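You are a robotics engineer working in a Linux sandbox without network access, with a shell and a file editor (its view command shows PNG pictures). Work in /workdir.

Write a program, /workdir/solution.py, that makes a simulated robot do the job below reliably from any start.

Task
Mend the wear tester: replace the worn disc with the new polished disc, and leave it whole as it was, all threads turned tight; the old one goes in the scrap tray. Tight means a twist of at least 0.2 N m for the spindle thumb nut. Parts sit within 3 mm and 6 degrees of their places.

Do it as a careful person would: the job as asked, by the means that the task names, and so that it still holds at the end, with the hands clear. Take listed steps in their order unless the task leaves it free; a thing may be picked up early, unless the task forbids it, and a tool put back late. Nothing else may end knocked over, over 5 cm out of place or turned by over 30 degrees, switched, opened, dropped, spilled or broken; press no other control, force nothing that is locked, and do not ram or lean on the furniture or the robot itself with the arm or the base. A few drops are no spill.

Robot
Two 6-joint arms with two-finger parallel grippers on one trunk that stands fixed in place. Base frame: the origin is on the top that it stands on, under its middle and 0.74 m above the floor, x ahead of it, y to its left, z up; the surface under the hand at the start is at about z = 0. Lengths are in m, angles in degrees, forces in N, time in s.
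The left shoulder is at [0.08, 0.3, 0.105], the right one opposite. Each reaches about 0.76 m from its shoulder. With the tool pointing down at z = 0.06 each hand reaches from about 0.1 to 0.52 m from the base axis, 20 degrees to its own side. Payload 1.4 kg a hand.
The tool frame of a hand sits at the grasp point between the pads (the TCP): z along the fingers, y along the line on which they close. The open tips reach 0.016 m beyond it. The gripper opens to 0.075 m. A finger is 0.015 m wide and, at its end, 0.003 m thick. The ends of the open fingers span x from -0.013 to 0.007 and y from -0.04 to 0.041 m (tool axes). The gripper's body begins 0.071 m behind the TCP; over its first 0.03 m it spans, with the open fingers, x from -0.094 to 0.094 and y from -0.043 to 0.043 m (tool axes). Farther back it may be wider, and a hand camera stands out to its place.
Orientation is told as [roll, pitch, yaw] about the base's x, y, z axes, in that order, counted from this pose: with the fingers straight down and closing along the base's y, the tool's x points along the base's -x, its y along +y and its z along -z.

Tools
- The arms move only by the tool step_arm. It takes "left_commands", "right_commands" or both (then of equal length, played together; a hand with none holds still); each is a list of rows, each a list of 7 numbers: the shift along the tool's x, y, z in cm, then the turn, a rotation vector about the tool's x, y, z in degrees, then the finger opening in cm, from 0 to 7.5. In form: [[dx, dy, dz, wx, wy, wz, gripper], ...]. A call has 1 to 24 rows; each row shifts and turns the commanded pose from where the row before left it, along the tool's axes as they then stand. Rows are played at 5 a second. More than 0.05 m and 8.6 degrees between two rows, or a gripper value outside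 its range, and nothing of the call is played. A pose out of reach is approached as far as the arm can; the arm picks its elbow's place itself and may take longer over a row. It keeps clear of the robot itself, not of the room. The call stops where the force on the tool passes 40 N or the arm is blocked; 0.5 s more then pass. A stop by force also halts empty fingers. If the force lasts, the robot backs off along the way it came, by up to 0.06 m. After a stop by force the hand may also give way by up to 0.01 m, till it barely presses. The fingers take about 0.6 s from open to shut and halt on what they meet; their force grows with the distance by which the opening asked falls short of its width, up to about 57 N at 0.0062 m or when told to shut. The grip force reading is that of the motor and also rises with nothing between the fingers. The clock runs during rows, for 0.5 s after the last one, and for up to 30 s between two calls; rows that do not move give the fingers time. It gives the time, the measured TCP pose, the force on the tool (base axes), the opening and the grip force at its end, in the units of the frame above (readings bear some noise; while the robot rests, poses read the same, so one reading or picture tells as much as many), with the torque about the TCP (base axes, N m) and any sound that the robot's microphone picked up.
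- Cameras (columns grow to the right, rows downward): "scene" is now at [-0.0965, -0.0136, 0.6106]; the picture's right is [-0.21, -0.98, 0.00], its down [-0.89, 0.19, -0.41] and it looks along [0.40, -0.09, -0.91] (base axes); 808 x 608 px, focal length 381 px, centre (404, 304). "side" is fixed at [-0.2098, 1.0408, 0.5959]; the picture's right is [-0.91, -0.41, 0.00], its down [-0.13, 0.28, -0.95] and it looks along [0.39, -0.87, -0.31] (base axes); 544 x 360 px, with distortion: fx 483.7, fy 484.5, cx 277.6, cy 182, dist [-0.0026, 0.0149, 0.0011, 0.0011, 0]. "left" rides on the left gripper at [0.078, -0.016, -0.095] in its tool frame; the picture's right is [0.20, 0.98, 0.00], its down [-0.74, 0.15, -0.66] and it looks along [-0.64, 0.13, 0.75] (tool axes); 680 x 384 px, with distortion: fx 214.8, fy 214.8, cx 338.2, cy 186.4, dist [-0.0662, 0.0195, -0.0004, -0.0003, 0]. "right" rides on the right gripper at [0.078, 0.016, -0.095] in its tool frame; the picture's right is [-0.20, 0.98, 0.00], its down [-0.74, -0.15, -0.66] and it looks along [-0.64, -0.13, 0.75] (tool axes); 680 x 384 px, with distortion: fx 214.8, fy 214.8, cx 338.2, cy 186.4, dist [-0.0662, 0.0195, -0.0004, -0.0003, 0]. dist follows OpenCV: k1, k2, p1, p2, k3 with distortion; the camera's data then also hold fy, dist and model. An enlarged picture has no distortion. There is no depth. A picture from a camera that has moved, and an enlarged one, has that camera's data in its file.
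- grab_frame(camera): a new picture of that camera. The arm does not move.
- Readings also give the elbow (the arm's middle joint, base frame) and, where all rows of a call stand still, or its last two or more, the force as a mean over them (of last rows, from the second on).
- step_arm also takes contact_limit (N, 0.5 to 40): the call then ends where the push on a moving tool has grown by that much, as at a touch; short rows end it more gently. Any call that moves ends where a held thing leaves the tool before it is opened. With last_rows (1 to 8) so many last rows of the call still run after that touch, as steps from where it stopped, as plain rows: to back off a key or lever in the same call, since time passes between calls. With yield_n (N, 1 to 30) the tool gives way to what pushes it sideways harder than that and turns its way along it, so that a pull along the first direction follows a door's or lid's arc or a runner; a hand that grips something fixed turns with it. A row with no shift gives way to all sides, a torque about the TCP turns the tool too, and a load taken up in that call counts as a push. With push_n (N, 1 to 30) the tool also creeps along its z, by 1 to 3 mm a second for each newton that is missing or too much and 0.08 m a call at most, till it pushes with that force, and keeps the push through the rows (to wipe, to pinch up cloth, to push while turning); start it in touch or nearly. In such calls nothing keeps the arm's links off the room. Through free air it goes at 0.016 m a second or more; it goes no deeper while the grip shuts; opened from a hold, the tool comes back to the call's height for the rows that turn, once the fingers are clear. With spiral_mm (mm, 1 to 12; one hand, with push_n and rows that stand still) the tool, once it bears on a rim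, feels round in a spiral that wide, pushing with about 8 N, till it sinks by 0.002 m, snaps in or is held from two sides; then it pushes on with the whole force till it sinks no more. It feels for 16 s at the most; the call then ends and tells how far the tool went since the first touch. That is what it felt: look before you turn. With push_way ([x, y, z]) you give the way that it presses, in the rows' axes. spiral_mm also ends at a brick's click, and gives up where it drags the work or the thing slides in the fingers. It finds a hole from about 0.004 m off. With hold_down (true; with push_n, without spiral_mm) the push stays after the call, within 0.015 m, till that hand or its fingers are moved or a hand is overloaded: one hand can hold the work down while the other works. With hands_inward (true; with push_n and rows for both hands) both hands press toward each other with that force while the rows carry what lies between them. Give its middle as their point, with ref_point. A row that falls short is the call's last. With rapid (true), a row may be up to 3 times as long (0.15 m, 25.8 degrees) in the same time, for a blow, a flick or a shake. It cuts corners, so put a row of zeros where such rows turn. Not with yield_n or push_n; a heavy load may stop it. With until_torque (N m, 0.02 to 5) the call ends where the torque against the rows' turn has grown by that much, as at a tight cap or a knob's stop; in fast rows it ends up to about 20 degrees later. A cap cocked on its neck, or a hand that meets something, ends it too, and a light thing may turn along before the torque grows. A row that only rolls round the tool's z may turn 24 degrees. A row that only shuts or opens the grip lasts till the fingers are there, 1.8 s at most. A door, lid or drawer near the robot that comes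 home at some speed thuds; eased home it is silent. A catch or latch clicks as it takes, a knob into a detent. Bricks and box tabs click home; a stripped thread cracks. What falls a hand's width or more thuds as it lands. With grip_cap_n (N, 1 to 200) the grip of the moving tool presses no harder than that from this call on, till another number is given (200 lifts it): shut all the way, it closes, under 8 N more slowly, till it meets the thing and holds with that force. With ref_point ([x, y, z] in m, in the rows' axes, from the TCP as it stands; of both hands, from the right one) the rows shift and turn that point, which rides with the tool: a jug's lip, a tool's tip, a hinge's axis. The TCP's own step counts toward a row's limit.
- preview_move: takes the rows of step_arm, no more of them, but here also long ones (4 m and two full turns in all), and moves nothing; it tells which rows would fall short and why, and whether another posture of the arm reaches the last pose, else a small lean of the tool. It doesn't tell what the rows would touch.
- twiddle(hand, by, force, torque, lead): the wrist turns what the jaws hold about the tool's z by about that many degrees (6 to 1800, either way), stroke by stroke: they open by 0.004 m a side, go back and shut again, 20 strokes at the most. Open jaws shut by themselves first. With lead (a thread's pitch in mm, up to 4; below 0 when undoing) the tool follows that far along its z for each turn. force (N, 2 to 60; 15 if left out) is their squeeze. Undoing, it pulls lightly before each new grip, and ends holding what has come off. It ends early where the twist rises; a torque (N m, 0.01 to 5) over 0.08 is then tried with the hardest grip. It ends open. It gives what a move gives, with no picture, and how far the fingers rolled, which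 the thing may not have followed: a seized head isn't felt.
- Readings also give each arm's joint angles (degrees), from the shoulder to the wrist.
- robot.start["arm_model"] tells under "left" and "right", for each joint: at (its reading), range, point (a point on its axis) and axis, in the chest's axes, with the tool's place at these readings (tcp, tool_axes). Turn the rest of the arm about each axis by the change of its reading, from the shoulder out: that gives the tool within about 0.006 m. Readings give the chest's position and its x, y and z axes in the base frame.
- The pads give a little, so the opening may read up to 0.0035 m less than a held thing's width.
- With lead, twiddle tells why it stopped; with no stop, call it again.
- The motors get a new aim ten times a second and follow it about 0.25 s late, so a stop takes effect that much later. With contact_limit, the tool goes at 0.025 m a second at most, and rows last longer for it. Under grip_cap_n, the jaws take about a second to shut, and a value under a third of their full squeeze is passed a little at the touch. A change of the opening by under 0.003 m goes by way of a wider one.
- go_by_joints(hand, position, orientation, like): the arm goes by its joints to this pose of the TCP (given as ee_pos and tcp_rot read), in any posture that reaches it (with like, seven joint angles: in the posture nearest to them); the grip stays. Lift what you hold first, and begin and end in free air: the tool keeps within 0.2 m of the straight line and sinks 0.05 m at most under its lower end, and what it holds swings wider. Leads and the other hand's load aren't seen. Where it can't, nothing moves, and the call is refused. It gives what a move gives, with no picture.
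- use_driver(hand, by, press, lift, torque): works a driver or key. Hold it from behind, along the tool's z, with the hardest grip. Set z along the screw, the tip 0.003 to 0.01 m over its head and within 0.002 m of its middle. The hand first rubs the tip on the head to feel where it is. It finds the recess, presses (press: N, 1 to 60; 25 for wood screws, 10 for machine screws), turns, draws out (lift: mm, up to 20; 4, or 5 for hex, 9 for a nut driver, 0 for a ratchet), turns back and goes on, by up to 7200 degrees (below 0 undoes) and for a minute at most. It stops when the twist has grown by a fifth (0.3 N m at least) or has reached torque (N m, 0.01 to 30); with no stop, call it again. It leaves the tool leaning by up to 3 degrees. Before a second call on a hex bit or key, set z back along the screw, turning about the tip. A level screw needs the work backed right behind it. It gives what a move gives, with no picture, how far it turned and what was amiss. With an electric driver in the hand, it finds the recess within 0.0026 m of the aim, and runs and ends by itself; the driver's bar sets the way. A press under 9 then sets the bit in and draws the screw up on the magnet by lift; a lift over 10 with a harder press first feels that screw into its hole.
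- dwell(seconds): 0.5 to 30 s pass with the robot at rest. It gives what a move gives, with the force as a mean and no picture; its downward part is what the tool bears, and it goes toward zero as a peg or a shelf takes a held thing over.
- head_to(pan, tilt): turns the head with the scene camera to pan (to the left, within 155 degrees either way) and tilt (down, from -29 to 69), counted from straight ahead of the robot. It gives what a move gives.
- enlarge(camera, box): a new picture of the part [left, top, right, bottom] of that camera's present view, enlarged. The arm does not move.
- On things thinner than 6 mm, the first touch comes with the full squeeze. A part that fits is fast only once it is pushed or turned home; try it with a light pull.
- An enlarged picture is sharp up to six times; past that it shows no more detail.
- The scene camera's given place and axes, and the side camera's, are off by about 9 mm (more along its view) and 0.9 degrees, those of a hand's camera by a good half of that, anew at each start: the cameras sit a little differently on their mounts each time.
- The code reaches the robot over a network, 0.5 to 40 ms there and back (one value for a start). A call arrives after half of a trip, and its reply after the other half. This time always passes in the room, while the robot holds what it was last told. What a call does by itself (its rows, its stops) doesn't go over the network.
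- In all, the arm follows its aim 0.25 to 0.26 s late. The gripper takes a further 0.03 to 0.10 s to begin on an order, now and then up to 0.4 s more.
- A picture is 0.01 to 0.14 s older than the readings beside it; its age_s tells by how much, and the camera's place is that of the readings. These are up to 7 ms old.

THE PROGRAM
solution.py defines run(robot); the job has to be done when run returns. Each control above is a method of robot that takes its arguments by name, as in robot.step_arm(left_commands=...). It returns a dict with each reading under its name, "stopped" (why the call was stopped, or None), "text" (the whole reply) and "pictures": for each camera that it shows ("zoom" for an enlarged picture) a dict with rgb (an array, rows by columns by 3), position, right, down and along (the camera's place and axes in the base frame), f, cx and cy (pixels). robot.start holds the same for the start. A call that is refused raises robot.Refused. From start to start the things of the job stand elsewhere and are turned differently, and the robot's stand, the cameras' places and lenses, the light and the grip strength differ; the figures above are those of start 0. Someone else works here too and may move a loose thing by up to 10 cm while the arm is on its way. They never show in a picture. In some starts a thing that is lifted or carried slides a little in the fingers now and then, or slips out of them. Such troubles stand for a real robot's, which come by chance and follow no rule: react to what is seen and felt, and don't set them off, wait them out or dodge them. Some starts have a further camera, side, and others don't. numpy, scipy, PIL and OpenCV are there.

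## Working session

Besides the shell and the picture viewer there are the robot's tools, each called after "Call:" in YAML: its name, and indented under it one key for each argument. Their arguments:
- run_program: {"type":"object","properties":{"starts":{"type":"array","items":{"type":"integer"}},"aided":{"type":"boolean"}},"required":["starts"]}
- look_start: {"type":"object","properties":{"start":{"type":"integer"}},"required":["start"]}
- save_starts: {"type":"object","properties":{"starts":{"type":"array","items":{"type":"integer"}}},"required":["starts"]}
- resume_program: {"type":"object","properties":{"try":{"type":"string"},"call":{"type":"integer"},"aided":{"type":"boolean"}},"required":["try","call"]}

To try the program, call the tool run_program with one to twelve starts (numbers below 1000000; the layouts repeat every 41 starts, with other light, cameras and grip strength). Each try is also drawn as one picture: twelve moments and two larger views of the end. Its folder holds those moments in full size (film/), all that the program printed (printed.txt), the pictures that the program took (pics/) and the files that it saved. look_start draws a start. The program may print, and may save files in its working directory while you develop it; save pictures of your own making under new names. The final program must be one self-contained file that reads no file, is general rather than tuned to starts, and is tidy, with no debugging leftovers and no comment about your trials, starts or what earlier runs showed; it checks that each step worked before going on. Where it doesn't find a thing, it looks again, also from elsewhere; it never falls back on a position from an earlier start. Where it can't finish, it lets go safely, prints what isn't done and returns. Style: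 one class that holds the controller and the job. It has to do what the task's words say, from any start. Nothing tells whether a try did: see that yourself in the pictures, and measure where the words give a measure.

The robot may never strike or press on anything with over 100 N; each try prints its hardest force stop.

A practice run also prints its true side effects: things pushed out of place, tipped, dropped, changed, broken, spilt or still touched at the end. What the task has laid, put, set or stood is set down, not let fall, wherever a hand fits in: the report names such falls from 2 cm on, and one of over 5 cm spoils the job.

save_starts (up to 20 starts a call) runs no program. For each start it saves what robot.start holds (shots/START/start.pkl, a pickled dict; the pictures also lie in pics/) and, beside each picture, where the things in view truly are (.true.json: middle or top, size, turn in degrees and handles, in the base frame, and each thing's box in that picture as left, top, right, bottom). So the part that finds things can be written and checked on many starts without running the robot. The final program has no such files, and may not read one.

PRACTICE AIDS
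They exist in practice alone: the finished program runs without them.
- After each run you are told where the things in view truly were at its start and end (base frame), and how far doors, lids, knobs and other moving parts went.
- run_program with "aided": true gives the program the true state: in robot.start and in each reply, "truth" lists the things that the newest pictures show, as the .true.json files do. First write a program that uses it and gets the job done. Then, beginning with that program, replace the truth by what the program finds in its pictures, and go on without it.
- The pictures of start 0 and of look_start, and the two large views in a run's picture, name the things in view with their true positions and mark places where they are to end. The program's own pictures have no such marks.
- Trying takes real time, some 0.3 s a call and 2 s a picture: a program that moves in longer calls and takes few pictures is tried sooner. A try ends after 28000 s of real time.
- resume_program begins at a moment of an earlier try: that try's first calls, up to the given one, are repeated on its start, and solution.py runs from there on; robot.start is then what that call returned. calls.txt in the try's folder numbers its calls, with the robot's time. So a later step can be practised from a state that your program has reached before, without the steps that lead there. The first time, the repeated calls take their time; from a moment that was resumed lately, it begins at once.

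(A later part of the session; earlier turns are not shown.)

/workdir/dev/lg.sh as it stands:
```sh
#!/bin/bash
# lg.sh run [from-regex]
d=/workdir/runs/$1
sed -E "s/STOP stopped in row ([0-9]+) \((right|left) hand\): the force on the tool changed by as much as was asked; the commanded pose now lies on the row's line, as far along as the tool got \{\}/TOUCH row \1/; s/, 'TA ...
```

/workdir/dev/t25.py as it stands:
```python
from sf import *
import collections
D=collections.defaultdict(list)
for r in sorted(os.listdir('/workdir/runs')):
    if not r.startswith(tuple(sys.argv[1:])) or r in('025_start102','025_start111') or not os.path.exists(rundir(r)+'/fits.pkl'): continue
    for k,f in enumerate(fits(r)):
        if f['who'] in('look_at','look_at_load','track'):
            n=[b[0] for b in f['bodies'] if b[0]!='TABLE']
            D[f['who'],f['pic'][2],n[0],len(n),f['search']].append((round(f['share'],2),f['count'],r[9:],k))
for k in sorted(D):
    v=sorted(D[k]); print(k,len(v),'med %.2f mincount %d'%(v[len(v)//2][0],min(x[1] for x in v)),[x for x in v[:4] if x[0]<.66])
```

Call:
run_program:
  starts: [143,146,148,151,152,153,154,155,156,157,158,159]

```text
start 143: the program ran to its end; ended at 634 s after 401 calls; force stops 0; side effects: none; picture: runs/026_start143/film.png
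truly, at the start (base frame, m): wear tester base middle [0.197, 0.0, 0.055], turned -68.0 degrees; polished disc middle [0.306, -0.283, 0.02], turned -96.0 degrees; clamp washer middle [0.198, 0.012, 0.07], turned -68.0 degrees; pin bridge middle [0.201, 0.004, 0.105], turned -68.0 degrees; wear pin middle [0.207, -0.01, 0.117], turned -68.0 degrees; pin weight middle [0.207, -0.01, 0.148], turned -68.0 degrees; spindle thumb nut middle [0.198, 0.012, 0.081], turned -68.0 degrees; worn disc middle [0.198, 0.012, 0.062], turned -68.0 degrees; scrap tray floor top [0.347, 0.264, 0.004], turned -72.0 degrees; scrap tray middle [0.347, 0.264, 0.014], turned -72.0 degrees; disc stand middle [0.306, -0.283, 0.012], turned -96.0 degrees; leaflet middle [0.562, -0.335, 0.133], turned -94.0 degrees
truly, at the end (base frame, m): wear tester base middle [0.197, 0.0, 0.055], turned -68.0 degrees; polished disc middle [0.198, 0.011, 0.062], turned -7.0 degrees; clamp washer middle [0.198, 0.011, 0.07], turned -68.0 degrees; pin bridge middle [0.201, 0.004, 0.105], turned -67.0 degrees; wear pin middle [0.207, -0.01, 0.117], turned -64.0 degrees; pin weight middle [0.206, -0.01, 0.148], turned -64.0 degrees; spindle thumb nut middle [0.198, 0.012, 0.081], turned 147.0 degrees; worn disc middle [0.348, 0.264, 0.008], turned -22.0 degrees; scrap tray floor top [0.347, 0.264, 0.004], turned -72.0 degrees; scrap tray middle [0.347, 0.264, 0.014], turned -72.0 degrees; disc stand middle [0.304, -0.283, 0.012], turned -96.0 degrees; leaflet middle [0.562, -0.335, 0.133], turned -94.0 degrees; yellow exposure panel middle [0.236, -0.793, 0.068], turned -90.0 degrees; purple exposure panel middle [0.308, -0.793, 0.068], turned -90.0 degrees
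calls 401 t 634.1 cpu 53

start 146: the program ran to its end; ended at 592 s after 381 calls; force stops 0; side effects: none; picture: runs/026_start146/film.png
truly, at the start (base frame, m): wear tester base middle [0.357, -0.085, 0.055], turned -80.0 degrees; polished disc middle [0.211, -0.221, 0.02], turned -96.0 degrees; clamp washer middle [0.36, -0.074, 0.07], turned -80.0 degrees; pin bridge middle [0.362, -0.082, 0.105], turned -80.0 degrees; wear pin middle [0.364, -0.097, 0.117], turned -80.0 degrees; pin weight middle [0.364, -0.097, 0.148], turned -80.0 degrees; spindle thumb nut middle [0.36, -0.074, 0.081], turned -80.0 degrees; worn disc middle [0.36, -0.074, 0.062], turned -80.0 degrees; scrap tray floor top [0.321, 0.173, 0.004], turned -103.0 degrees; scrap tray middle [0.321, 0.173, 0.014], turned -103.0 degrees; leaflet middle [0.508, -0.436, 0.133], turned -89.0 degrees; disc stand middle [0.211, -0.221, 0.012], turned -96.0 degrees
truly, at the end (base frame, m): wear tester base middle [0.357, -0.085, 0.055], turned -80.0 degrees; polished disc middle [0.36, -0.074, 0.062], turned -100.0 degrees; clamp washer middle [0.36, -0.074, 0.07], turned -80.0 degrees; pin bridge middle [0.362, -0.082, 0.105], turned -80.0 degrees; wear pin middle [0.365, -0.097, 0.117], turned -80.0 degrees; pin weight middle [0.365, -0.098, 0.148], turned -79.0 degrees; spindle thumb nut middle [0.36, -0.074, 0.081], turned 74.0 degrees; worn disc middle [0.326, 0.173, 0.008], turned -103.0 degrees; scrap tray floor top [0.321, 0.173, 0.004], turned -103.0 degrees; scrap tray middle [0.321, 0.173, 0.014], turned -103.0 degrees; disc stand middle [0.21, -0.222, 0.012], turned -96.0 degrees; leaflet middle [0.508, -0.436, 0.133], turned -89.0 degrees
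calls 381 t 591.8 cpu 62

start 148: the program ran to its end; ended at 603 s after 395 calls; force stops 0; side effects: none; picture: runs/026_start148/film.png
truly, at the start (base frame, m): wear tester base middle [0.266, -0.05, 0.055], turned -88.0 degrees; polished disc middle [0.374, -0.245, 0.02], turned -79.0 degrees; clamp washer middle [0.27, -0.04, 0.07], turned -88.0 degrees; pin bridge middle [0.271, -0.048, 0.105], turned -88.0 degrees; wear pin middle [0.271, -0.063, 0.117], turned -88.0 degrees; pin weight middle [0.271, -0.063, 0.148], turned -88.0 degrees; spindle thumb nut middle [0.27, -0.04, 0.081], turned -88.0 degrees; worn disc middle [0.27, -0.04, 0.062], turned -88.0 degrees; scrap tray floor top [0.467, 0.218, 0.004], turned -68.0 degrees; disc stand middle [0.374, -0.245, 0.012], turned -79.0 degrees; scrap tray middle [0.467, 0.218, 0.014], turned -68.0 degrees; leaflet middle [0.556, -0.316, 0.133], turned -90.0 degrees
truly, at the end (base frame, m): wear tester base middle [0.266, -0.05, 0.055], turned -88.0 degrees; polished disc middle [0.27, -0.04, 0.062], turned -28.0 degrees; clamp washer middle [0.27, -0.04, 0.07], turned -77.0 degrees; pin bridge middle [0.271, -0.048, 0.105], turned -88.0 degrees; wear pin middle [0.272, -0.062, 0.117], turned -88.0 degrees; pin weight middle [0.273, -0.061, 0.148], turned -119.0 degrees; spindle thumb nut middle [0.27, -0.04, 0.081], turned 73.0 degrees; worn disc middle [0.467, 0.218, 0.008], turned -47.0 degrees; scrap tray floor top [0.466, 0.217, 0.004], turned -67.0 degrees; scrap tray middle [0.466, 0.217, 0.014], turned -67.0 degrees; disc stand middle [0.371, -0.245, 0.012], turned -79.0 degrees; leaflet middle [0.556, -0.316, 0.133], turned -90.0 degrees
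Setback: the new disc did not go home
calls 395 t 602.8 cpu 46

start 151: the program ran to its end; ended at 589 s after 395 calls; force stops 0; side effects: none; picture: runs/026_start151/film.png
truly, at the start (base frame, m): wear tester base middle [0.317, -0.201, 0.055], turned -45.0 degrees; polished disc middle [0.509, -0.276, 0.02], turned -44.0 degrees; clamp washer middle [0.314, -0.19, 0.07], turned -45.0 degrees; pin bridge middle [0.319, -0.196, 0.105], turned -45.0 degrees; wear pin middle [0.33, -0.207, 0.117], turned -45.0 degrees; pin weight middle [0.33, -0.207, 0.148], turned -45.0 degrees; spindle thumb nut middle [0.314, -0.19, 0.081], turned -45.0 degrees; worn disc middle [0.314, -0.19, 0.062], turned -45.0 degrees; scrap tray floor top [0.246, 0.102, 0.004], turned -10.0 degrees; disc stand middle [0.509, -0.276, 0.012], turned -44.0 degrees; leaflet middle [0.629, -0.148, 0.133], turned -47.0 degrees; scrap tray middle [0.246, 0.102, 0.014], turned -10.0 degrees
truly, at the end (base frame, m): wear tester base middle [0.317, -0.201, 0.055], turned -45.0 degrees; polished disc middle [0.314, -0.19, 0.062], turned 5.0 degrees; clamp washer middle [0.313, -0.19, 0.07], turned -85.0 degrees; pin bridge middle [0.319, -0.195, 0.105], turned -45.0 degrees; wear pin middle [0.329, -0.206, 0.117], turned -46.0 degrees; pin weight middle [0.329, -0.207, 0.148], turned -46.0 degrees; spindle thumb nut middle [0.314, -0.19, 0.081], turned 86.0 degrees; worn disc middle [0.247, 0.1, 0.008], turned -59.0 degrees; scrap tray floor top [0.246, 0.101, 0.004], turned -10.0 degrees; scrap tray middle [0.246, 0.101, 0.014], turned -10.0 degrees; disc stand middle [0.508, -0.276, 0.012], turned -44.0 degrees; leaflet middle [0.629, -0.148, 0.133], turned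 -47.0 degrees
Setback: the nut slipped out of the fingers
calls 395 t 588.9 cpu 68

start 152: the program ran to its end; ended at 563 s after 385 calls; force stops 0; side effects: none; picture: runs/026_start152/film.png
truly, at the start (base frame, m): wear tester base middle [0.343, -0.175, 0.055], turned 0.0 degrees; polished disc middle [0.551, -0.296, 0.02], turned -82.0 degrees; clamp washer middle [0.333, -0.17, 0.07], turned 0.0 degrees; pin bridge middle [0.341, -0.17, 0.105], turned 0.0 degrees; wear pin middle [0.356, -0.17, 0.117], turned 0.0 degrees; pin weight middle [0.356, -0.17, 0.148], turned 0.0 degrees; spindle thumb nut middle [0.333, -0.17, 0.081], turned 0.0 degrees; worn disc middle [0.333, -0.17, 0.062], turned 0.0 degrees; scrap tray floor top [0.239, 0.105, 0.004], turned -12.0 degrees; disc stand middle [0.551, -0.296, 0.012], turned -82.0 degrees; scrap tray middle [0.239, 0.105, 0.014], turned -12.0 degrees; leaflet middle [0.77, -0.198, 0.133], turned -54.0 degrees
truly, at the end (base frame, m): wear tester base middle [0.343, -0.175, 0.055], turned 0.0 degrees; polished disc middle [0.333, -0.17, 0.062], turned -40.0 degrees; clamp washer middle [0.333, -0.17, 0.07], turned 11.0 degrees; pin bridge middle [0.342, -0.17, 0.105], turned 0.0 degrees; wear pin middle [0.357, -0.17, 0.117], turned 0.0 degrees; pin weight middle [0.358, -0.169, 0.148], turned 0.0 degrees; spindle thumb nut middle [0.333, -0.17, 0.081], turned 155.0 degrees; worn disc middle [0.241, 0.102, 0.008], turned -62.0 degrees; scrap tray floor top [0.239, 0.105, 0.004], turned -12.0 degrees; scrap tray middle [0.239, 0.105, 0.014], turned -12.0 degrees; disc stand middle [0.55, -0.295, 0.012], turned -82.0 degrees
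calls 385 t 563.4 cpu 42

start 153: the program ran to its end; ended at 724 s after 405 calls; force stops 0; side effects: none; picture: runs/026_start153/film.png
truly, at the start (base frame, m): wear tester base middle [0.244, -0.08, 0.055], turned -119.0 degrees; polished disc middle [0.289, -0.292, 0.02], turned -122.0 degrees; clamp washer middle [0.253, -0.073, 0.07], turned -119.0 degrees; pin bridge middle [0.249, -0.08, 0.105], turned -119.0 degrees; wear pin middle [0.242, -0.093, 0.117], turned -119.0 degrees; pin weight middle [0.242, -0.093, 0.148], turned -119.0 degrees; spindle thumb nut middle [0.253, -0.073, 0.081], turned -119.0 degrees; worn disc middle [0.253, -0.073, 0.062], turned -119.0 degrees; scrap tray floor top [0.177, 0.149, 0.004], turned -60.0 degrees; disc stand middle [0.289, -0.292, 0.012], turned -122.0 degrees; leaflet middle [0.471, -0.243, 0.133], turned -90.0 degrees; scrap tray middle [0.177, 0.149, 0.014], turned -60.0 degrees
truly, at the end (base frame, m): wear tester base middle [0.243, -0.08, 0.055], turned -119.0 degrees; polished disc middle [0.253, -0.073, 0.062], turned -100.0 degrees; clamp washer middle [0.253, -0.073, 0.07], turned -119.0 degrees; pin bridge middle [0.249, -0.081, 0.105], turned -120.0 degrees; wear pin middle [0.241, -0.093, 0.117], turned -119.0 degrees; pin weight middle [0.24, -0.093, 0.148], turned -155.0 degrees; spindle thumb nut middle [0.253, -0.073, 0.081], turned -110.0 degrees; worn disc middle [0.181, 0.149, 0.008], turned -141.0 degrees; scrap tray floor top [0.182, 0.148, 0.004], turned -60.0 degrees; disc stand middle [0.287, -0.292, 0.012], turned -122.0 degrees; leaflet middle [0.471, -0.243, 0.133], turned -90.0 degrees; scrap tray middle [0.182, 0.148, 0.014], turned -60.0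 degrees
Setback: the weight slipped out of the fingers
calls 405 t 723.6 cpu 94

start 154: the program ran to its end; ended at 518 s after 302 calls; force stops 0; side effects: none; picture: runs/026_start154/film.png
truly, at the start (base frame, m): wear tester base middle [0.279, -0.047, 0.055], turned -73.0 degrees; polished disc middle [0.215, -0.255, 0.02], turned -58.0 degrees; clamp washer middle [0.28, -0.036, 0.07], turned -73.0 degrees; pin bridge middle [0.283, -0.043, 0.105], turned -73.0 degrees; wear pin middle [0.287, -0.058, 0.117], turned -73.0 degrees; pin weight middle [0.287, -0.058, 0.148], turned -73.0 degrees; spindle thumb nut middle [0.28, -0.036, 0.081], turned -73.0 degrees; worn disc middle [0.28, -0.036, 0.062], turned -73.0 degrees; scrap tray floor top [0.26, 0.178, 0.004], turned -127.0 degrees; leaflet middle [0.486, -0.311, 0.133], turned -91.0 degrees; scrap tray middle [0.26, 0.178, 0.014], turned -127.0 degrees; disc stand middle [0.215, -0.255, 0.012], turned -58.0 degrees
truly, at the end (base frame, m): wear tester base middle [0.279, -0.047, 0.055], turned -73.0 degrees; polished disc middle [0.215, -0.255, 0.02], turned -58.0 degrees; clamp washer middle [0.178, -0.144, 0.004], turned -15.0 degrees; pin bridge middle [0.164, -0.532, 0.012], turned 140.0 degrees; wear pin middle [0.153, -0.525, 0.051], turned 140.0 degrees; pin weight middle [0.314, -0.334, 0.012], turned -130.0 degrees; spindle thumb nut middle [0.301, -0.425, 0.008], turned 45.0 degrees; worn disc middle [0.266, 0.171, 0.008], turned -87.0 degrees; scrap tray floor top [0.26, 0.178, 0.004], turned -127.0 degrees; scrap tray middle [0.26, 0.178, 0.014], turned -127.0 degrees
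Setback: the nut slipped out of the fingers
Setback: the right arm was stopped on its way
Setback: the right arm was stopped on its way
Setback: the right arm was stopped on its way
Setback: the right arm was stopped on its way
Setback: the right arm was stopped on its way
Setback: the right arm was stopped on its way
Setback: the right arm was stopped on its way
Setback: the right arm was stopped on its way
Not done (too many setbacks): worn disc to tray; new disc to tester; washer to tester; nut to tester; bridge to tester; weight to pin
Setback: the right arm was stopped on its way
Setback: the right arm was stopped on its way
Setback: the right arm was stopped on its way
Setback: the right arm was stopped on its way
Setback: the right arm was stopped on its way
Setback: the right arm was stopped on its way
Setback: the right arm was stopped on its way
Setback: the right arm was stopped on its way
The hands could not be taken clear.
calls 302 t 518.3 cpu 96

start 155: the program ran to its end; ended at 581 s after 386 calls; force stops 0; side effects: none; picture: runs/026_start155/film.png
truly, at the start (base frame, m): wear tester base middle [0.331, -0.099, 0.055], turned -80.0 degrees; polished disc middle [0.427, -0.286, 0.02], turned -59.0 degrees; clamp washer middle [0.334, -0.089, 0.07], turned -80.0 degrees; pin bridge middle [0.335, -0.097, 0.105], turned -80.0 degrees; wear pin middle [0.338, -0.111, 0.117], turned -80.0 degrees; pin weight middle [0.338, -0.111, 0.148], turned -80.0 degrees; spindle thumb nut middle [0.334, -0.089, 0.081], turned -80.0 degrees; worn disc middle [0.334, -0.089, 0.062], turned -80.0 degrees; scrap tray floor top [0.172, 0.064, 0.004], turned -7.0 degrees; disc stand middle [0.427, -0.286, 0.012], turned -59.0 degrees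; leaflet middle [0.686, -0.115, 0.133], turned -42.0 degrees; scrap tray middle [0.172, 0.064, 0.014], turned -7.0 degrees
truly, at the end (base frame, m): wear tester base middle [0.331, -0.099, 0.055], turned -80.0 degrees; polished disc middle [0.334, -0.089, 0.062], turned 20.0 degrees; clamp washer middle [0.334, -0.089, 0.07], turned -100.0 degrees; pin bridge middle [0.335, -0.097, 0.105], turned -80.0 degrees; wear pin middle [0.339, -0.112, 0.117], turned -80.0 degrees; pin weight middle [0.34, -0.113, 0.148], turned -70.0 degrees; spindle thumb nut middle [0.334, -0.089, 0.081], turned 80.0 degrees; worn disc middle [0.171, 0.065, 0.008], turned -136.0 degrees; scrap tray floor top [0.172, 0.064, 0.004], turned -6.0 degrees; disc stand middle [0.426, -0.286, 0.012], turned -59.0 degrees; scrap tray middle [0.172, 0.064, 0.014], turned -6.0 degrees
calls 386 t 581.2 cpu 41

start 156: the program ran to its end; ended at 577 s after 380 calls; force stops 0; side effects: none; picture: runs/026_start156/film.png
truly, at the start (base frame, m): wear tester base middle [0.317, -0.108, 0.055], turned -133.0 degrees; polished disc middle [0.25, -0.387, 0.02], turned -121.0 degrees; clamp washer middle [0.328, -0.104, 0.07], turned -133.0 degrees; pin bridge middle [0.322, -0.11, 0.105], turned -133.0 degrees; wear pin middle [0.312, -0.121, 0.117], turned -133.0 degrees; pin weight middle [0.312, -0.121, 0.148], turned -133.0 degrees; spindle thumb nut middle [0.328, -0.104, 0.081], turned -133.0 degrees; worn disc middle [0.328, -0.104, 0.062], turned -133.0 degrees; scrap tray floor top [0.337, 0.12, 0.004], turned -123.0 degrees; disc stand middle [0.25, -0.387, 0.012], turned -121.0 degrees; leaflet middle [0.523, -0.465, 0.133], turned -91.0 degrees; scrap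 tray middle [0.337, 0.12, 0.014], turned -123.0 degrees
truly, at the end (base frame, m): wear tester base middle [0.317, -0.108, 0.055], turned -133.0 degrees; polished disc middle [0.327, -0.104, 0.062], turned -73.0 degrees; clamp washer middle [0.327, -0.104, 0.07], turned -133.0 degrees; pin bridge middle [0.322, -0.11, 0.105], turned -133.0 degrees; wear pin middle [0.312, -0.12, 0.117], turned -132.0 degrees; pin weight middle [0.311, -0.12, 0.148], turned -133.0 degrees; spindle thumb nut middle [0.328, -0.104, 0.081], turned 26.0 degrees; worn disc middle [0.338, 0.12, 0.008], turned -82.0 degrees; scrap tray floor top [0.337, 0.12, 0.004], turned -123.0 degrees; disc stand middle [0.249, -0.387, 0.012], turned -121.0 degrees; scrap tray middle [0.337, 0.12, 0.014], turned -123.0 degrees; leaflet middle [0.523, -0.465, 0.133], turned -91.0 degrees
calls 380 t 577.4 cpu 58

start 157: the program ran to its end; ended at 591 s after 369 calls; force stops 0; side effects: none; picture: runs/026_start157/film.png
truly, at the start (base frame, m): wear tester base middle [0.236, -0.14, 0.055], turned -38.0 degrees; polished disc middle [0.208, -0.376, 0.02], turned -88.0 degrees; clamp washer middle [0.231, -0.13, 0.07], turned -38.0 degrees; pin bridge middle [0.238, -0.135, 0.105], turned -38.0 degrees; wear pin middle [0.25, -0.144, 0.117], turned -38.0 degrees; pin weight middle [0.25, -0.144, 0.148], turned -38.0 degrees; spindle thumb nut middle [0.231, -0.13, 0.081], turned -38.0 degrees; worn disc middle [0.231, -0.13, 0.062], turned -38.0 degrees; scrap tray floor top [0.304, 0.135, 0.004], turned -59.0 degrees; leaflet middle [0.497, -0.421, 0.133], turned -92.0 degrees; scrap tray middle [0.304, 0.135, 0.014], turned -59.0 degrees; disc stand middle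 [0.208, -0.376, 0.012], turned -88.0 degrees
truly, at the end (base frame, m): wear tester base middle [0.236, -0.14, 0.055], turned -38.0 degrees; polished disc middle [0.232, -0.13, 0.062], turned -14.0 degrees; clamp washer middle [0.231, -0.13, 0.07], turned -16.0 degrees; pin bridge middle [0.238, -0.135, 0.105], turned -37.0 degrees; wear pin middle [0.25, -0.144, 0.117], turned -36.0 degrees; pin weight middle [0.249, -0.143, 0.148], turned -34.0 degrees; spindle thumb nut middle [0.231, -0.13, 0.081], turned -53.0 degrees; worn disc middle [0.304, 0.136, 0.008], turned 33.0 degrees; scrap tray floor top [0.304, 0.135, 0.004], turned -59.0 degrees; disc stand middle [0.207, -0.375, 0.012], turned -88.0 degrees; scrap tray middle [0.304, 0.135, 0.014], turned -59.0 degrees; leaflet middle [0.497, -0.421, 0.133], turned -92.0 degrees
calls 369 t 590.8 cpu 53

start 158: the program ran to its end; ended at 617 s after 402 calls; force stops 0; side effects: none; picture: runs/026_start158/film.png
truly, at the start (base frame, m): wear tester base middle [0.244, -0.157, 0.055], turned -60.0 degrees; polished disc middle [0.238, -0.384, 0.02], turned -115.0 degrees; clamp washer middle [0.244, -0.146, 0.07], turned -60.0 degrees; pin bridge middle [0.248, -0.153, 0.105], turned -60.0 degrees; wear pin middle [0.255, -0.166, 0.117], turned -60.0 degrees; pin weight middle [0.255, -0.166, 0.148], turned -60.0 degrees; worn disc middle [0.244, -0.146, 0.062], turned -60.0 degrees; scrap tray floor top [0.461, 0.057, 0.004], turned -90.0 degrees; leaflet middle [0.487, -0.341, 0.133], turned -95.0 degrees; disc stand middle [0.238, -0.384, 0.012], turned -115.0 degrees; scrap tray middle [0.461, 0.057, 0.014], turned -90.0 degrees
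truly, at the end (base frame, m): wear tester base middle [0.244, -0.157, 0.055], turned -60.0 degrees; polished disc middle [0.244, -0.145, 0.062], turned -100.0 degrees; clamp washer middle [0.244, -0.145, 0.07], turned -62.0 degrees; pin bridge middle [0.248, -0.152, 0.105], turned -60.0 degrees; wear pin middle [0.256, -0.165, 0.117], turned -56.0 degrees; pin weight middle [0.256, -0.164, 0.148], turned -56.0 degrees; worn disc middle [0.462, 0.056, 0.008], turned 1.0 degrees; scrap tray floor top [0.461, 0.057, 0.004], turned -90.0 degrees; disc stand middle [0.237, -0.383, 0.012], turned -115.0 degrees; scrap tray middle [0.461, 0.057, 0.014], turned -90.0 degrees; leaflet middle [0.487, -0.341, 0.133], turned -95.0 degrees
Setback: the washer did not go home
calls 402 t 617.4 cpu 60

start 159: the program ran to its end; ended at 634 s after 389 calls; force stops 0; side effects: none; picture: runs/026_start159/film.png
truly, at the start (base frame, m): wear tester base middle [0.266, -0.111, 0.055], turned -57.0 degrees; polished disc middle [0.29, -0.397, 0.02], turned -63.0 degrees; clamp washer middle [0.265, -0.1, 0.07], turned -57.0 degrees; pin bridge middle [0.269, -0.107, 0.105], turned -57.0 degrees; wear pin middle [0.277, -0.119, 0.117], turned -57.0 degrees; pin weight middle [0.277, -0.119, 0.148], turned -57.0 degrees; spindle thumb nut middle [0.265, -0.1, 0.081], turned -57.0 degrees; worn disc middle [0.265, -0.1, 0.062], turned -57.0 degrees; scrap tray floor top [0.327, 0.125, 0.004], turned -117.0 degrees; leaflet middle [0.522, -0.424, 0.133], turned -87.0 degrees; disc stand middle [0.29, -0.397, 0.012], turned -63.0 degrees; scrap tray middle [0.327, 0.125, 0.014], turned -117.0 degrees
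truly, at the end (base frame, m): wear tester base middle [0.266, -0.111, 0.055], turned -57.0 degrees; polished disc middle [0.265, -0.1, 0.062], turned -59.0 degrees; clamp washer middle [0.265, -0.1, 0.07], turned -59.0 degrees; pin bridge middle [0.27, -0.107, 0.105], turned -57.0 degrees; wear pin middle [0.279, -0.12, 0.117], turned -56.0 degrees; pin weight middle [0.28, -0.119, 0.148], turned -54.0 degrees; spindle thumb nut middle [0.265, -0.1, 0.081], turned 150.0 degrees; worn disc middle [0.334, 0.125, 0.008], turned -67.0 degrees; scrap tray floor top [0.328, 0.125, 0.004], turned -117.0 degrees; scrap tray middle [0.328, 0.125, 0.014], turned -117.0 degrees; disc stand middle [0.289, -0.397, 0.012], turned -63.0 degrees; leaflet middle [0.522, -0.424, 0.133], turned -87.0 degrees
calls 389 t 633.9 cpu 73
```

```bash
cd /workdir/dev; W=330 ./lg.sh 026_start154 '== worn disc' | head -50
```

```text
== worn disc -> tray #246 t=438.7
  plan merit 6.3 right [ 51 335  74 -16   5  16] w 58 down 0->0 cpu 0.8
  #247 travel right [ 51 335 124 -16   5  16] cpu 0.0
  #248 fit197 look_at ['worn disc'] d[0.5 1.6 2.4|0.0 0.4 -0.4] share 0.88 n 530 ev 246
  #249 descend z 87.2 calls 1 miss[-1.8 -0.6 -1.9|-0.4 0.1 0.1] trim[-0.7 -1.6 -2.9|0.1 0.3 -0.6] F[-1.2, 0.6, 0.0]
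  #250 fit198 look_at ['worn disc'] d[0.1 0.6 -0.2|0.0 -0.0 -0.1] share 0.85 n 456 ev 191
  #251 descend z 74.3 calls 1 miss[0.3 -0.2 -1.1|-0.1 -0.1 0.3] trim[-2.5 -2.2 -4.8|-0.3 0.5 -0.5] F[0.3, -0.3, 0.9]
  #252 fingers 0 gap 56.4 force 50.2 F[1.5, 1.4, 1.8]
  #254 fit199 look_at_load ['worn disc'] d[0.3 0.6 -1.4|0.6 0.6 -0.2] share 0.65 n 152 ev 39
  #255 step_arm {} STOP None {'right hand out of reach, approached as far as the arm can': 'row 12 (row 12: the arm would meet the other arm; short by 0.015 m and 3.0 degrees)'} F[-0.4, -2.3, -2.8] M[0.01, -0.01, 0.03] gap 0.0564
!! #255 the right arm was stopped on its way
!! back off #255
== worn disc -> tray #256 t=457.0
  #257 step_arm {} STOP None {'right hand out of reach, approached as far as the arm can': 'row 6 (row 6: the arm would meet the other arm; short by 0.005 m and 1.0 degrees)'} F[-2.5, -6.4, -3.8] M[0.04, -0.04, -0.01] gap 0.0564
!! #257 the right arm was stopped on its way
!! back off #257
  #258 step_arm {} STOP None {'right hand out of reach, approached as far as the arm can': 'row 1 (row 1: the arm would meet the other arm; short by 0.006 m and 1.0 degrees)'} F[-0.7, -3.4, -3.2] M[0.0, 0.01, 0.04] gap 0.0564
== worn disc -> tray #258 t=459.8
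  #259 step_arm {} STOP None {'right hand out of reach, approached as far as the arm can': 'row 1 (row 1: the arm would meet the other arm; short by 0.006 m and 2.0 degrees)'} F[-1.1, -3.0, -2.1] M[0.01, 0.03, 0.05] gap 0.0564
!! #259 the right arm was stopped on its way
!! back off #259
  #260 step_arm {} STOP None {'right hand out of reach, approached as far as the arm can': 'row 1 (row 1: the arm would meet the other arm; short by 0.008 m and 1.0 degrees)'} F[-0.5, -3.1, -2.7] M[0.03, -0.01, 0.0] gap 0.0564
== worn disc -> tray #260 t=461.4
  #261 step_arm {} STOP None {'right hand out of reach, approached as far as the arm can': 'row 1 (row 1: the arm would meet the other arm; short by 0.006 m and 2.0 degrees)'} F[-1.2, -3.7, -2.3] M[0.04, 0.0, 0.02] gap 0.0564
!! #261 the right arm was stopped on its way
!! back off #261
  #262 step_arm {} STOP None {'right hand out of reach, approached as far as the arm can': 'row 1 (row 1: the arm would meet the other arm; short by 0.008 m and 1.0 degrees)'} F[-1.8, -3.5, -3.6] M[0.03, -0.04, 0.0] gap 0.0564
== worn disc -> tray #262 t=463.0
  #263 step_arm {} STOP None {'right hand out of reach, approached as far as the arm can': 'row 1 (row 1: the arm would meet the other arm; short by 0.006 m and 2.0 degrees)'} F[-1.3, -3.9, -3.6] M[0.03, 0.01, 0.01] gap 0.0564
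!! #263 the right arm was stopped on its way
!! back off #263
  #264 step_arm {} STOP None {'right hand out of reach, approached as far as the arm can': 'row 1 (row 1: the arm would meet the other arm; short by 0.008 m and 1.0 degrees)'} F[-1.5, -2.7, -2.4] M[0.01, -0.04, 0.01] gap 0.0564
== worn disc -> tray #264 t=464.6
  #265 step_arm {} STOP None {'right hand out of reach, approached as far as the arm can': 'row 1 (row 1: the arm would meet the other arm; short by 0.005 m and 2.0 degrees)'} F[-0.7, -2.7, -3.0] M[0.06, -0.02, 0.01] gap 0.0564
!! #265 the right arm was stopped on its way
!! back off #265
  #266 step_arm {} STOP None {'right hand out of reach, approached as far as the arm can': 'row 1 (row 1: the arm would meet the other arm; short by 0.007 m and 1.0 degrees)'} F[-1.1, -3.5, -3.3] M[0.05, -0.01, 0.0] gap 0.0564
== worn disc -> tray #266 t=466.2
  #267 step_arm {} STOP None {'right hand out of reach, approached as far as the arm can': 'row 1 (row 1: the arm would meet the other arm; short by 0.005 m and 2.0 degrees)'} F[-0.7, -3.4, -3.1] M[0.04, 0.0, -0.02] gap 0.0564
!! #267 the right arm was stopped on its way
!! back off #267
  #268 step_arm {} STOP None {'right hand out of reach, approached as far as the arm can': 'row 1 (row 1: the arm would meet the other arm; short by 0.008 m and 1.0 degrees)'} F[-0.9, -3.3, -2.4] M[0.02, 0.0, 0.02] gap 0.0564
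== worn disc -> tray #268 t=467.8
  #269 step_arm {} STOP None {'right hand out of reach, approached as far as the arm can': 'row 1 (row 1: the arm would meet the other arm; short by 0.005 m and 2.0 degrees)'} F[-0.6, -3.8, -2.4] M[0.02, -0.02, 0.01] gap 0.0564
!! #269 the right arm was stopped on its way
  parking [-45 322  15 -18   1   0] 0->0 cpu 0.5
  #271 step_arm {} STOP None {'right hand out of reach, approached as far as the arm can': 'row 1 (row 1: the arm would meet the other arm; short by 0.015 m and 3.0 degrees)'} F[-1.0, -2.6, -3.4] M[0.04, -0.02, 0.01] gap 0.0564
  #278 touch high 10.6 off[-1.6 -0.1 12.4|0.1 -0.4 -0.1]
  #279 fingers 78 gap 74.9 force 0.0 F[-0.4, -1.6, -0.3]
  #281 step_arm {} STOP None {'right hand out of reach, approached as far as the arm can': 'row 3 (row 3: the arm would meet the other arm; short by 0.011 m and 0.0 degrees)'} F[-3.3, -6.9, -3.8] M[0.06, 0.0, 0.01] gap 0.0749
```

View /workdir/runs/026_start154/film.png

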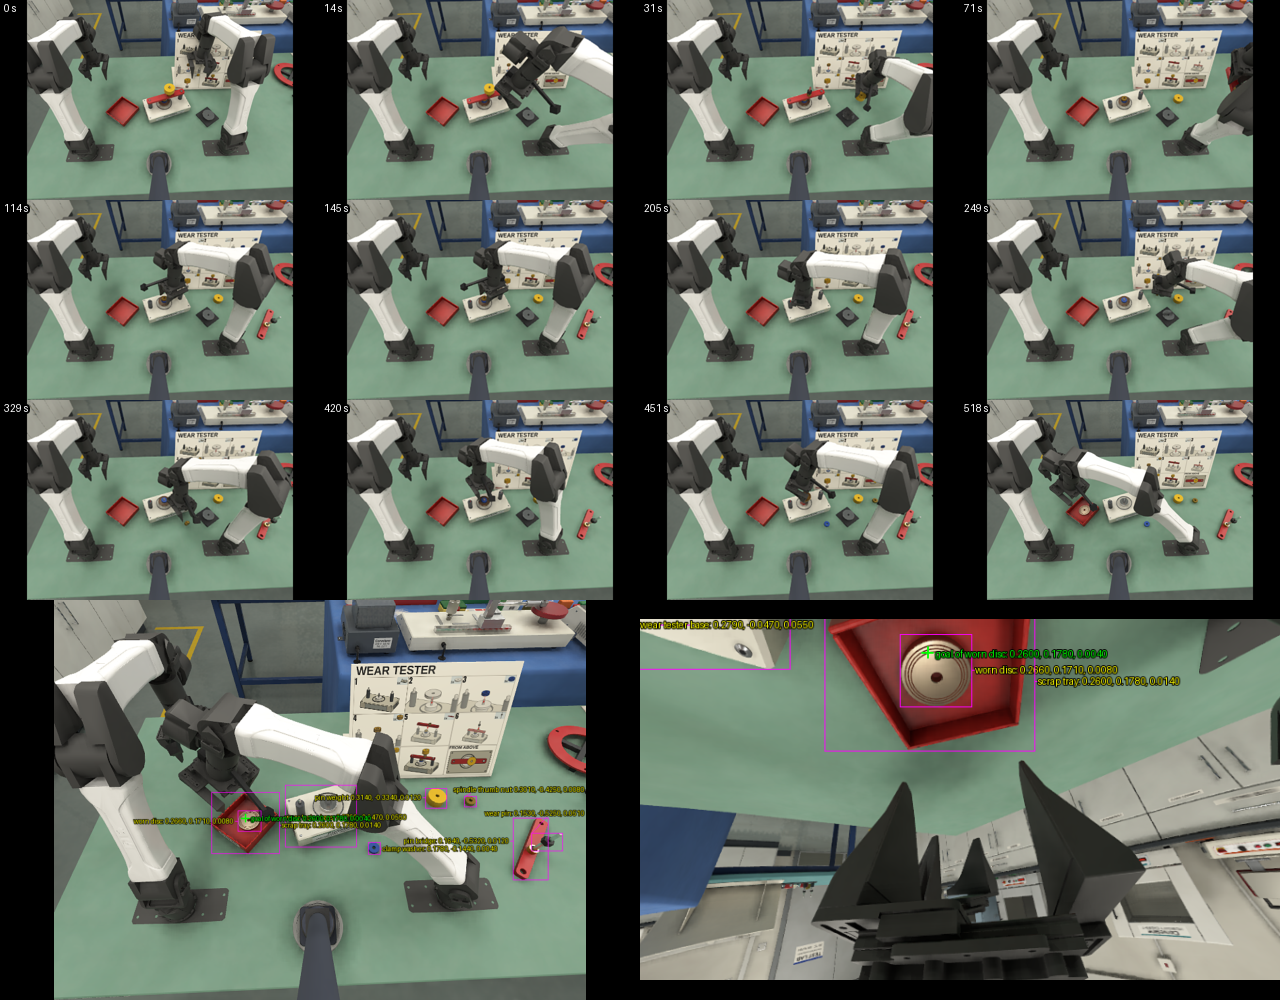

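```bash
cd /workdir/dev; W=160 ./lg.sh 026_start148 '== new disc' | head -30 | tail -24;  W=160 ./lg.sh 026_start158 '== washer -> tester' | head -30 | tail -22
```

```text
  #197 fit57 look_at ['new disc'] d[0.4 -0.3 -0.5|0.2 -0.4 -0.1] share 0.87 n 479 ev 150
  #200 descend z 30.3 calls 3 miss[-0.3 -0.3 -0.4|0.2 0.1 -0.0] trim[-0.8 -2.4 -3.0|-0.4 0.1 -0.1] F[2.1, -0.1, 1.3]
  #201 fingers 0 gap 56.7 force 59.1 F[0.6, 0.5, 0.8]
  #203 fit58 look_at_load ['new disc'] d[-0.4 0.2 -0.4|-0.2 0.5 0.0] share 0.78 n 183 ev 63
  #204 travel right [ 50 335 125 -15   0   2] cpu 0.1
  #205 fit59 look_at ['tester'] d[-1.2 -0.1 1.9|-0.3 0.6 -0.4] share 0.99 n 421 ev 213
  #206 fit60 look_at_load ['new disc'] d[-0.1 -0.0 0.1|0.0 0.0 -0.0] share 0.84 n 198 ev 70
  #207 descend z 109.4 calls 1 miss[1.2 0.5 1.3|0.1 -0.1 -0.5] trim[-0.1 -0.9 1.4|0.8 -0.5 0.4] F[3.2, 6.2, 0.2]
  #208 fit61 look_at ['tester'] d[0.8 0.8 -0.1|-0.3 0.1 -0.2] share 0.94 n 369 ev 186
  #210 descend z 100.4 calls 2 miss[0.6 0.4 0.2|0.1 -0.1 -0.0] trim[2.3 0.2 1.2|1.0 -0.6 -0.4] F[-0.8, -0.8, -1.7]
  #213 touch high 25.3 off[0.1 1.1 25.8|1.1 -0.8 -0.1]
!! #213 the new disc did not go home
!! back off #213
== new disc -> tester #214 t=333.2
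  #215 travel right [ 50 335 125 -16   0   2] cpu 0.0
  #216 fit62 look_at ['tester'] d[-0.7 -1.1 -0.1|0.2 -0.1 0.3] share 0.99 n 430 ev 219
  #217 fit63 look_at_load ['new disc'] d[-0.0 0.0 -0.1|0.1 0.3 -0.0] share 0.86 n 202 ev 74
  #218 descend z 109.3 calls 1 miss[-1.0 -0.9 2.1|0.4 -0.3 -0.2] trim[2.1 0.7 -0.6|0.3 -0.4 0.0] F[0.8, 0.8, -0.8]
  #219 fit64 look_at ['tester'] d[-0.3 -0.1 -0.0|-0.1 -0.0 -0.0] share 0.95 n 377 ev 184
  #220 descend z 100.3 calls 1 miss[0.1 0.6 1.7|0.3 -0.3 -0.1] trim[1.0 -0.3 1.5|0.7 -0.7 -0.1] F[1.2, 1.6, -1.9]
  #223 touch high 1.0 off[-0.9 -1.3 1.2|0.2 -0.1 0.1]
  #224 fingers 78 gap 75.2 force 0.0 F[0.1, -0.8, 0.7]
  #226 fit65 look_at ['new disc'] d[0.2 0.2 0.4|-0.0 0.1 -0.0] share 0.92 n 550 ev 259
  #227 fit66 identify ['new disc'] d[-1.1 -1.4 1.4|0.2 -0.4 -0.0] share 0.84 n 205 ev 90 tilt 0 z 60
  #230 fit70 look_at_load ['washer'] d[-1.0 -0.1 0.8|-0.1 -0.3 -0.0] share 0.75 n 88 ev 30
  #232 travel right [ 40 251 129   0   0   1] cpu 1.9
  #233 fit71 look_at ['new disc'] d[1.1 2.8 -0.6|0.4 0.2 -0.3] share 0.88 n 598 ev 252
  #234 fit72 look_at_load ['washer'] d[-0.2 -0.0 0.3|0.1 -0.1 0.0] share 0.79 n 92 ev 26
  #235 descend z 112.9 calls 1 miss[1.0 0.9 -0.6|0.1 0.2 -0.2] trim[-0.4 -1.3 -1.7|-0.4 0.3 0.3] F[-0.2, 0.7, 1.5]
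  #236 fit73 look_at ['new disc'] d[1.3 -0.1 -0.3|-0.1 -0.1 -0.3] share 0.87 n 607 ev 259
  #239 descend z 103.9 calls 3 miss[-2.3 -1.0 -0.7|-0.1 0.2 0.2] trim[1.8 2.3 -1.3|-0.1 0.3 -0.0] F[1.0, 0.3, 0.5]
  #242 touch high 16.7 off[1.6 1.4 17.4|0.2 -0.5 0.2]
!! #242 the washer did not go home
!! back off #242
== washer -> tester #243 t=384.7
  #244 travel right [ 40 251 129   1   0   1] cpu 0.0
  #245 fit74 look_at ['new disc'] d[0.0 0.0 0.3|-0.0 0.0 0.0] share 0.85 n 548 ev 230
  #246 fit75 look_at_load ['washer'] d[0.0 0.0 -0.0|0.0 -0.0 0.0] share 0.77 n 90 ev 27
  #247 descend z 112.8 calls 1 miss[-0.1 -0.2 -0.8|-0.2 0.5 0.0] trim[0.5 0.7 -1.1|0.1 0.1 0.0] F[0.4, -0.1, 0.5]
  #248 fit76 look_at ['new disc'] d[-0.4 0.1 0.1|-0.0 0.0 0.0] share 0.87 n 584 ev 246
  #249 descend z 103.8 calls 1 miss[-0.4 -0.1 -0.1|0.0 -0.1 0.1] trim[0.3 0.4 -1.9|-0.1 0.6 0.1] F[-0.6, 0.7, 0.3]
  #252 touch high 0.1 off[-0.4 -0.0 0.3|0.2 -0.1 0.1]
  #253 fingers 48 gap 48.3 force 0.2 F[-0.4, -1.1, 2.9]
  #255 fit77 look_at ['new disc'] d[-0.6 -1.0 0.3|-0.2 0.2 -0.0] share 0.87 n 633 ev 237
  #256 fit78 identify ['washer'] d[-0.6 -0.4 1.4|0.3 -0.6 -0.0] share 0.85 n 116 ev 36 tilt 1 z 68
== nut -> tester #256 t=396.1
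```

```bash
cd /workdir/dev; W=150 ./lg.sh 026_start154 'nut slipped' | awk '/== washer/{exit} 1' | grep -v 'descend\|fingers\|identify \[' | head -70; python3 t25.py 026 | grep float | cut -c1-220
```

```text
!! back off #137
== nut -> table #139 t=228.8
  #140 travel right [ 51 339 163  -4   0   0] cpu 0.0
  #141 fit41 look_at ['worn disc'] d[2.3 -2.3 -1.9|-0.3 -0.3 -0.3] share 0.83 n 565 ev 223
  identify 2 guesses cpu 0.1
  identify 22 guesses cpu 3.4
  #144 examine nut table mid [ 0.349 -0.229  0.013] tilt 90 yaw 166 | truth None tilt None yaw None
  #145 travel right [ 14 218  83   0   0   0] cpu 0.3
  identify 23 guesses cpu 3.6
  #146 examined mid [ 0.342 -0.233  0.013] tilt 90 yaw 172 |  truth None tilt None yaw None
  #146 found nut table mid [ 0.342 -0.233  0.013] tilt 90 yaw 172 | truth None tilt None yaw None
  plan merit 4.6 right [ 13 287  21 -21  12  69] w 27 down 90->90 cpu 0.5
  #147 travel right [ 11 272  63 -20  13  71] cpu 0.0
  #148 fit89 look_at ['nut'] d[-9.1 -0.1 2.4|-2.6 0.3 -6.2] share 0.79 n 148 ev 24
  #150 fit90 look_at ['nut'] d[-0.5 0.6 1.3|-4.7 0.1 0.2] share 0.88 n 159 ev 17
  #156 fit91 look_at_load ['nut'] d[-1.0 -0.5 2.4|0.1 0.3 0.0] share 0.82 n 141 ev 20
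  parking [ 55 189  22 -10  17  59] 90->90 cpu 5.1
  #158 travel right [ 55 189  90 -10  17  59] cpu 0.1
  #163 touch high 0.2 off[-0.1 0.4 0.6|-0.1 -0.1 0.5]
  #165 examine nut table mid [ 0.169 -0.144  0.013] tilt 90 yaw -155 | truth None tilt None yaw None
  #166 travel right [ 55 190  83   0   0   0] cpu 0.1
  identify 23 guesses cpu 3.0
  #167 examined mid [ 0.17  -0.143  0.013] tilt 90 yaw 26 |  truth None tilt None yaw None
  plan merit 5.7 right [ 54 192  20   8   5 -28] w 15 down 90->90 cpu 0.5
  #168 travel right [ 53 198  66   8   4 -27] cpu 0.0
  #169 fit115 look_at ['nut'] d[-2.4 -1.2 0.9|-1.1 0.0 -0.1] share 0.84 n 102 ev 12
  #171 fit116 look_at ['nut'] d[1.6 0.7 -3.2|1.9 -0.2 1.8] share 0.69 n 94 ev -0
  #175 fit117 look_at_load ['nut'] d[2.1 0.2 -1.1|-0.4 0.3 0.2] share 0.77 n 79 ev 15
  parking [ 55 193  17   0   0  60] 90->90 cpu 7.5
  #177 travel right [ 55 193  85   0   0  60] cpu 0.1
  #183 touch high 3.2 off[0.9 0.5 3.8|0.1 -0.1 0.5]
  #185 examine nut table mid [ 0.17  -0.144  0.013] tilt 90 yaw 115 | truth None tilt None yaw None
  #186 travel right [ 55 191  83   0   0   0] cpu 0.1
  identify 23 guesses cpu 3.2
  #187 examined mid [ 0.169 -0.147  0.013] tilt 90 yaw 115 |  truth None tilt None yaw None
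  plan merit 5.7 right [ 55 190  20  11   0 -30] w 27 down 90->90 cpu 0.6
  #188 travel right [ 55 199  66  11   0 -30] cpu 0.0
  #189 fit141 look_at ['nut'] d[0.8 1.8 -0.4|-0.2 -0.0 1.4] share 0.82 n 137 ev 18
  #191 fit142 look_at ['nut'] d[0.5 -0.2 -1.1|-0.1 -0.1 -0.4] share 0.84 n 135 ev 7
  #195 fit143 look_at_load ['nut'] d[-1.1 0.0 1.7|-0.0 -0.3 0.1] share 0.77 n 111 ev 13
  parking [ 55 190  21   5  -8  59] 90->90 cpu 6.5
  #197 travel right [ 55 190  89   5  -8  59] cpu 0.0
  #203 touch high -0.1 off[0.2 1.2 0.5|0.1 -0.2 0.5]
  #205 examine nut table mid [ 0.169 -0.143  0.013] tilt 90 yaw -155 | truth None tilt None yaw None
  #206 travel right [ 55 191  83   0   0   0] cpu 0.2
  identify 23 guesses cpu 2.9
  #207 examined mid [ 0.169 -0.148  0.013] tilt 90 yaw -155 |  truth None tilt None yaw None
  plan merit 8.4 right [ 54 186  19 -14  25  58] w 27 down 20->0 cpu 0.3
  #208 travel right [ 47 176  61 -11  26  66] cpu 0.1
  #209 fit167 look_at ['nut'] d[-2.5 5.3 -0.6|2.0 0.0 0.0] share 0.95 n 135 ev 19
  #211 fit168 look_at ['nut'] d[0.3 -1.0 0.0|0.5 -0.0 -0.0] share 0.92 n 125 ev 16
  #216 fit169 look_at_load ['nut'] d[-1.9 0.1 2.6|-0.0 -1.0 -0.0] share 0.89 n 106 ev 18
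  parking [-31 265  20   1  43 -89] 20->0 cpu 1.3
  #219 travel right [-31 265  88   1  43 -89] cpu 0.9
  #224 touch high -0.0 off[0.6 0.5 0.5|0.2 0.3 -0.1]
  #226 examine nut table mid [ 0.29  -0.432  0.01 ] tilt 0 yaw 60 | truth None tilt None yaw None
  #227 travel right [-30 225  80   0   0   0] cpu 0.1
  identify 23 guesses cpu 3.0
  #228 examined mid [ 0.289 -0.435  0.01 ] tilt 0 yaw -0 |  truth None tilt None yaw None
('look_at', 'left', 'tray', 1, 0.006) 10 med 0.93 mincount 208 [(np.float64(0.62), 209, '159', 53)]
('look_at', 'left', 'tray', 2, 0.006) 10 med 0.72 mincount 247 [(np.float64(0.55), 260, '159', 54), (np.float64(0.62), 258, '158', 58)]
('look_at', 'left', 'tray', 2, 0.028) 1 med 0.60 mincount 283 [(np.float64(0.6), 283, '159', 55)]
('look_at', 'right', 'tester', 3, 0.006) 89 med 0.86 mincount 381 [(np.float64(0.55), 381, '156', 86)]
('look_at', 'right', 'tester', 4, 0.006) 301 med 0.88 mincount 208 [(np.float64(0.46), 356, '156', 42), (np.float64(0.62), 404, '146', 39)]
('look_at', 'right', 'tester', 7, 0.006) 23 med 0.78 mincount 314 [(np.float64(0.62), 314, '156', 112), (np.float64(0.64), 357, '151', 167)]
('look_at', 'right', 'washer', 1, 0.006) 11 med 0.80 mincount 86 [(np.float64(0.6), 86, '146', 65)]
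('look_at_load', 'left', 'worn disc', 1, 0.005) 20 med 0.73 mincount 142 [(np.float64(0.6), 142, '159', 50), (np.float64(0.62), 142, '155', 53), (np.float64(0.62), 147, '143', 50), (np.float64(0.65), 152, '156', 54)]
('look_at_load', 'right', 'new disc', 1, 0.005) 23 med 0.78 mincount 142 [(np.float64(0.61), 142, '143', 56), (np.float64(0.62), 145, '143', 58), (np.float64(0.64), 150, '158', 62), (np.float64(0.65), 151, '156', 62)]
('look_at_load', 'right', 'worn disc', 1, 0.005) 3 med 0.69 mincount 152 [(np.float64(0.65), 152, '154', 199)]
```

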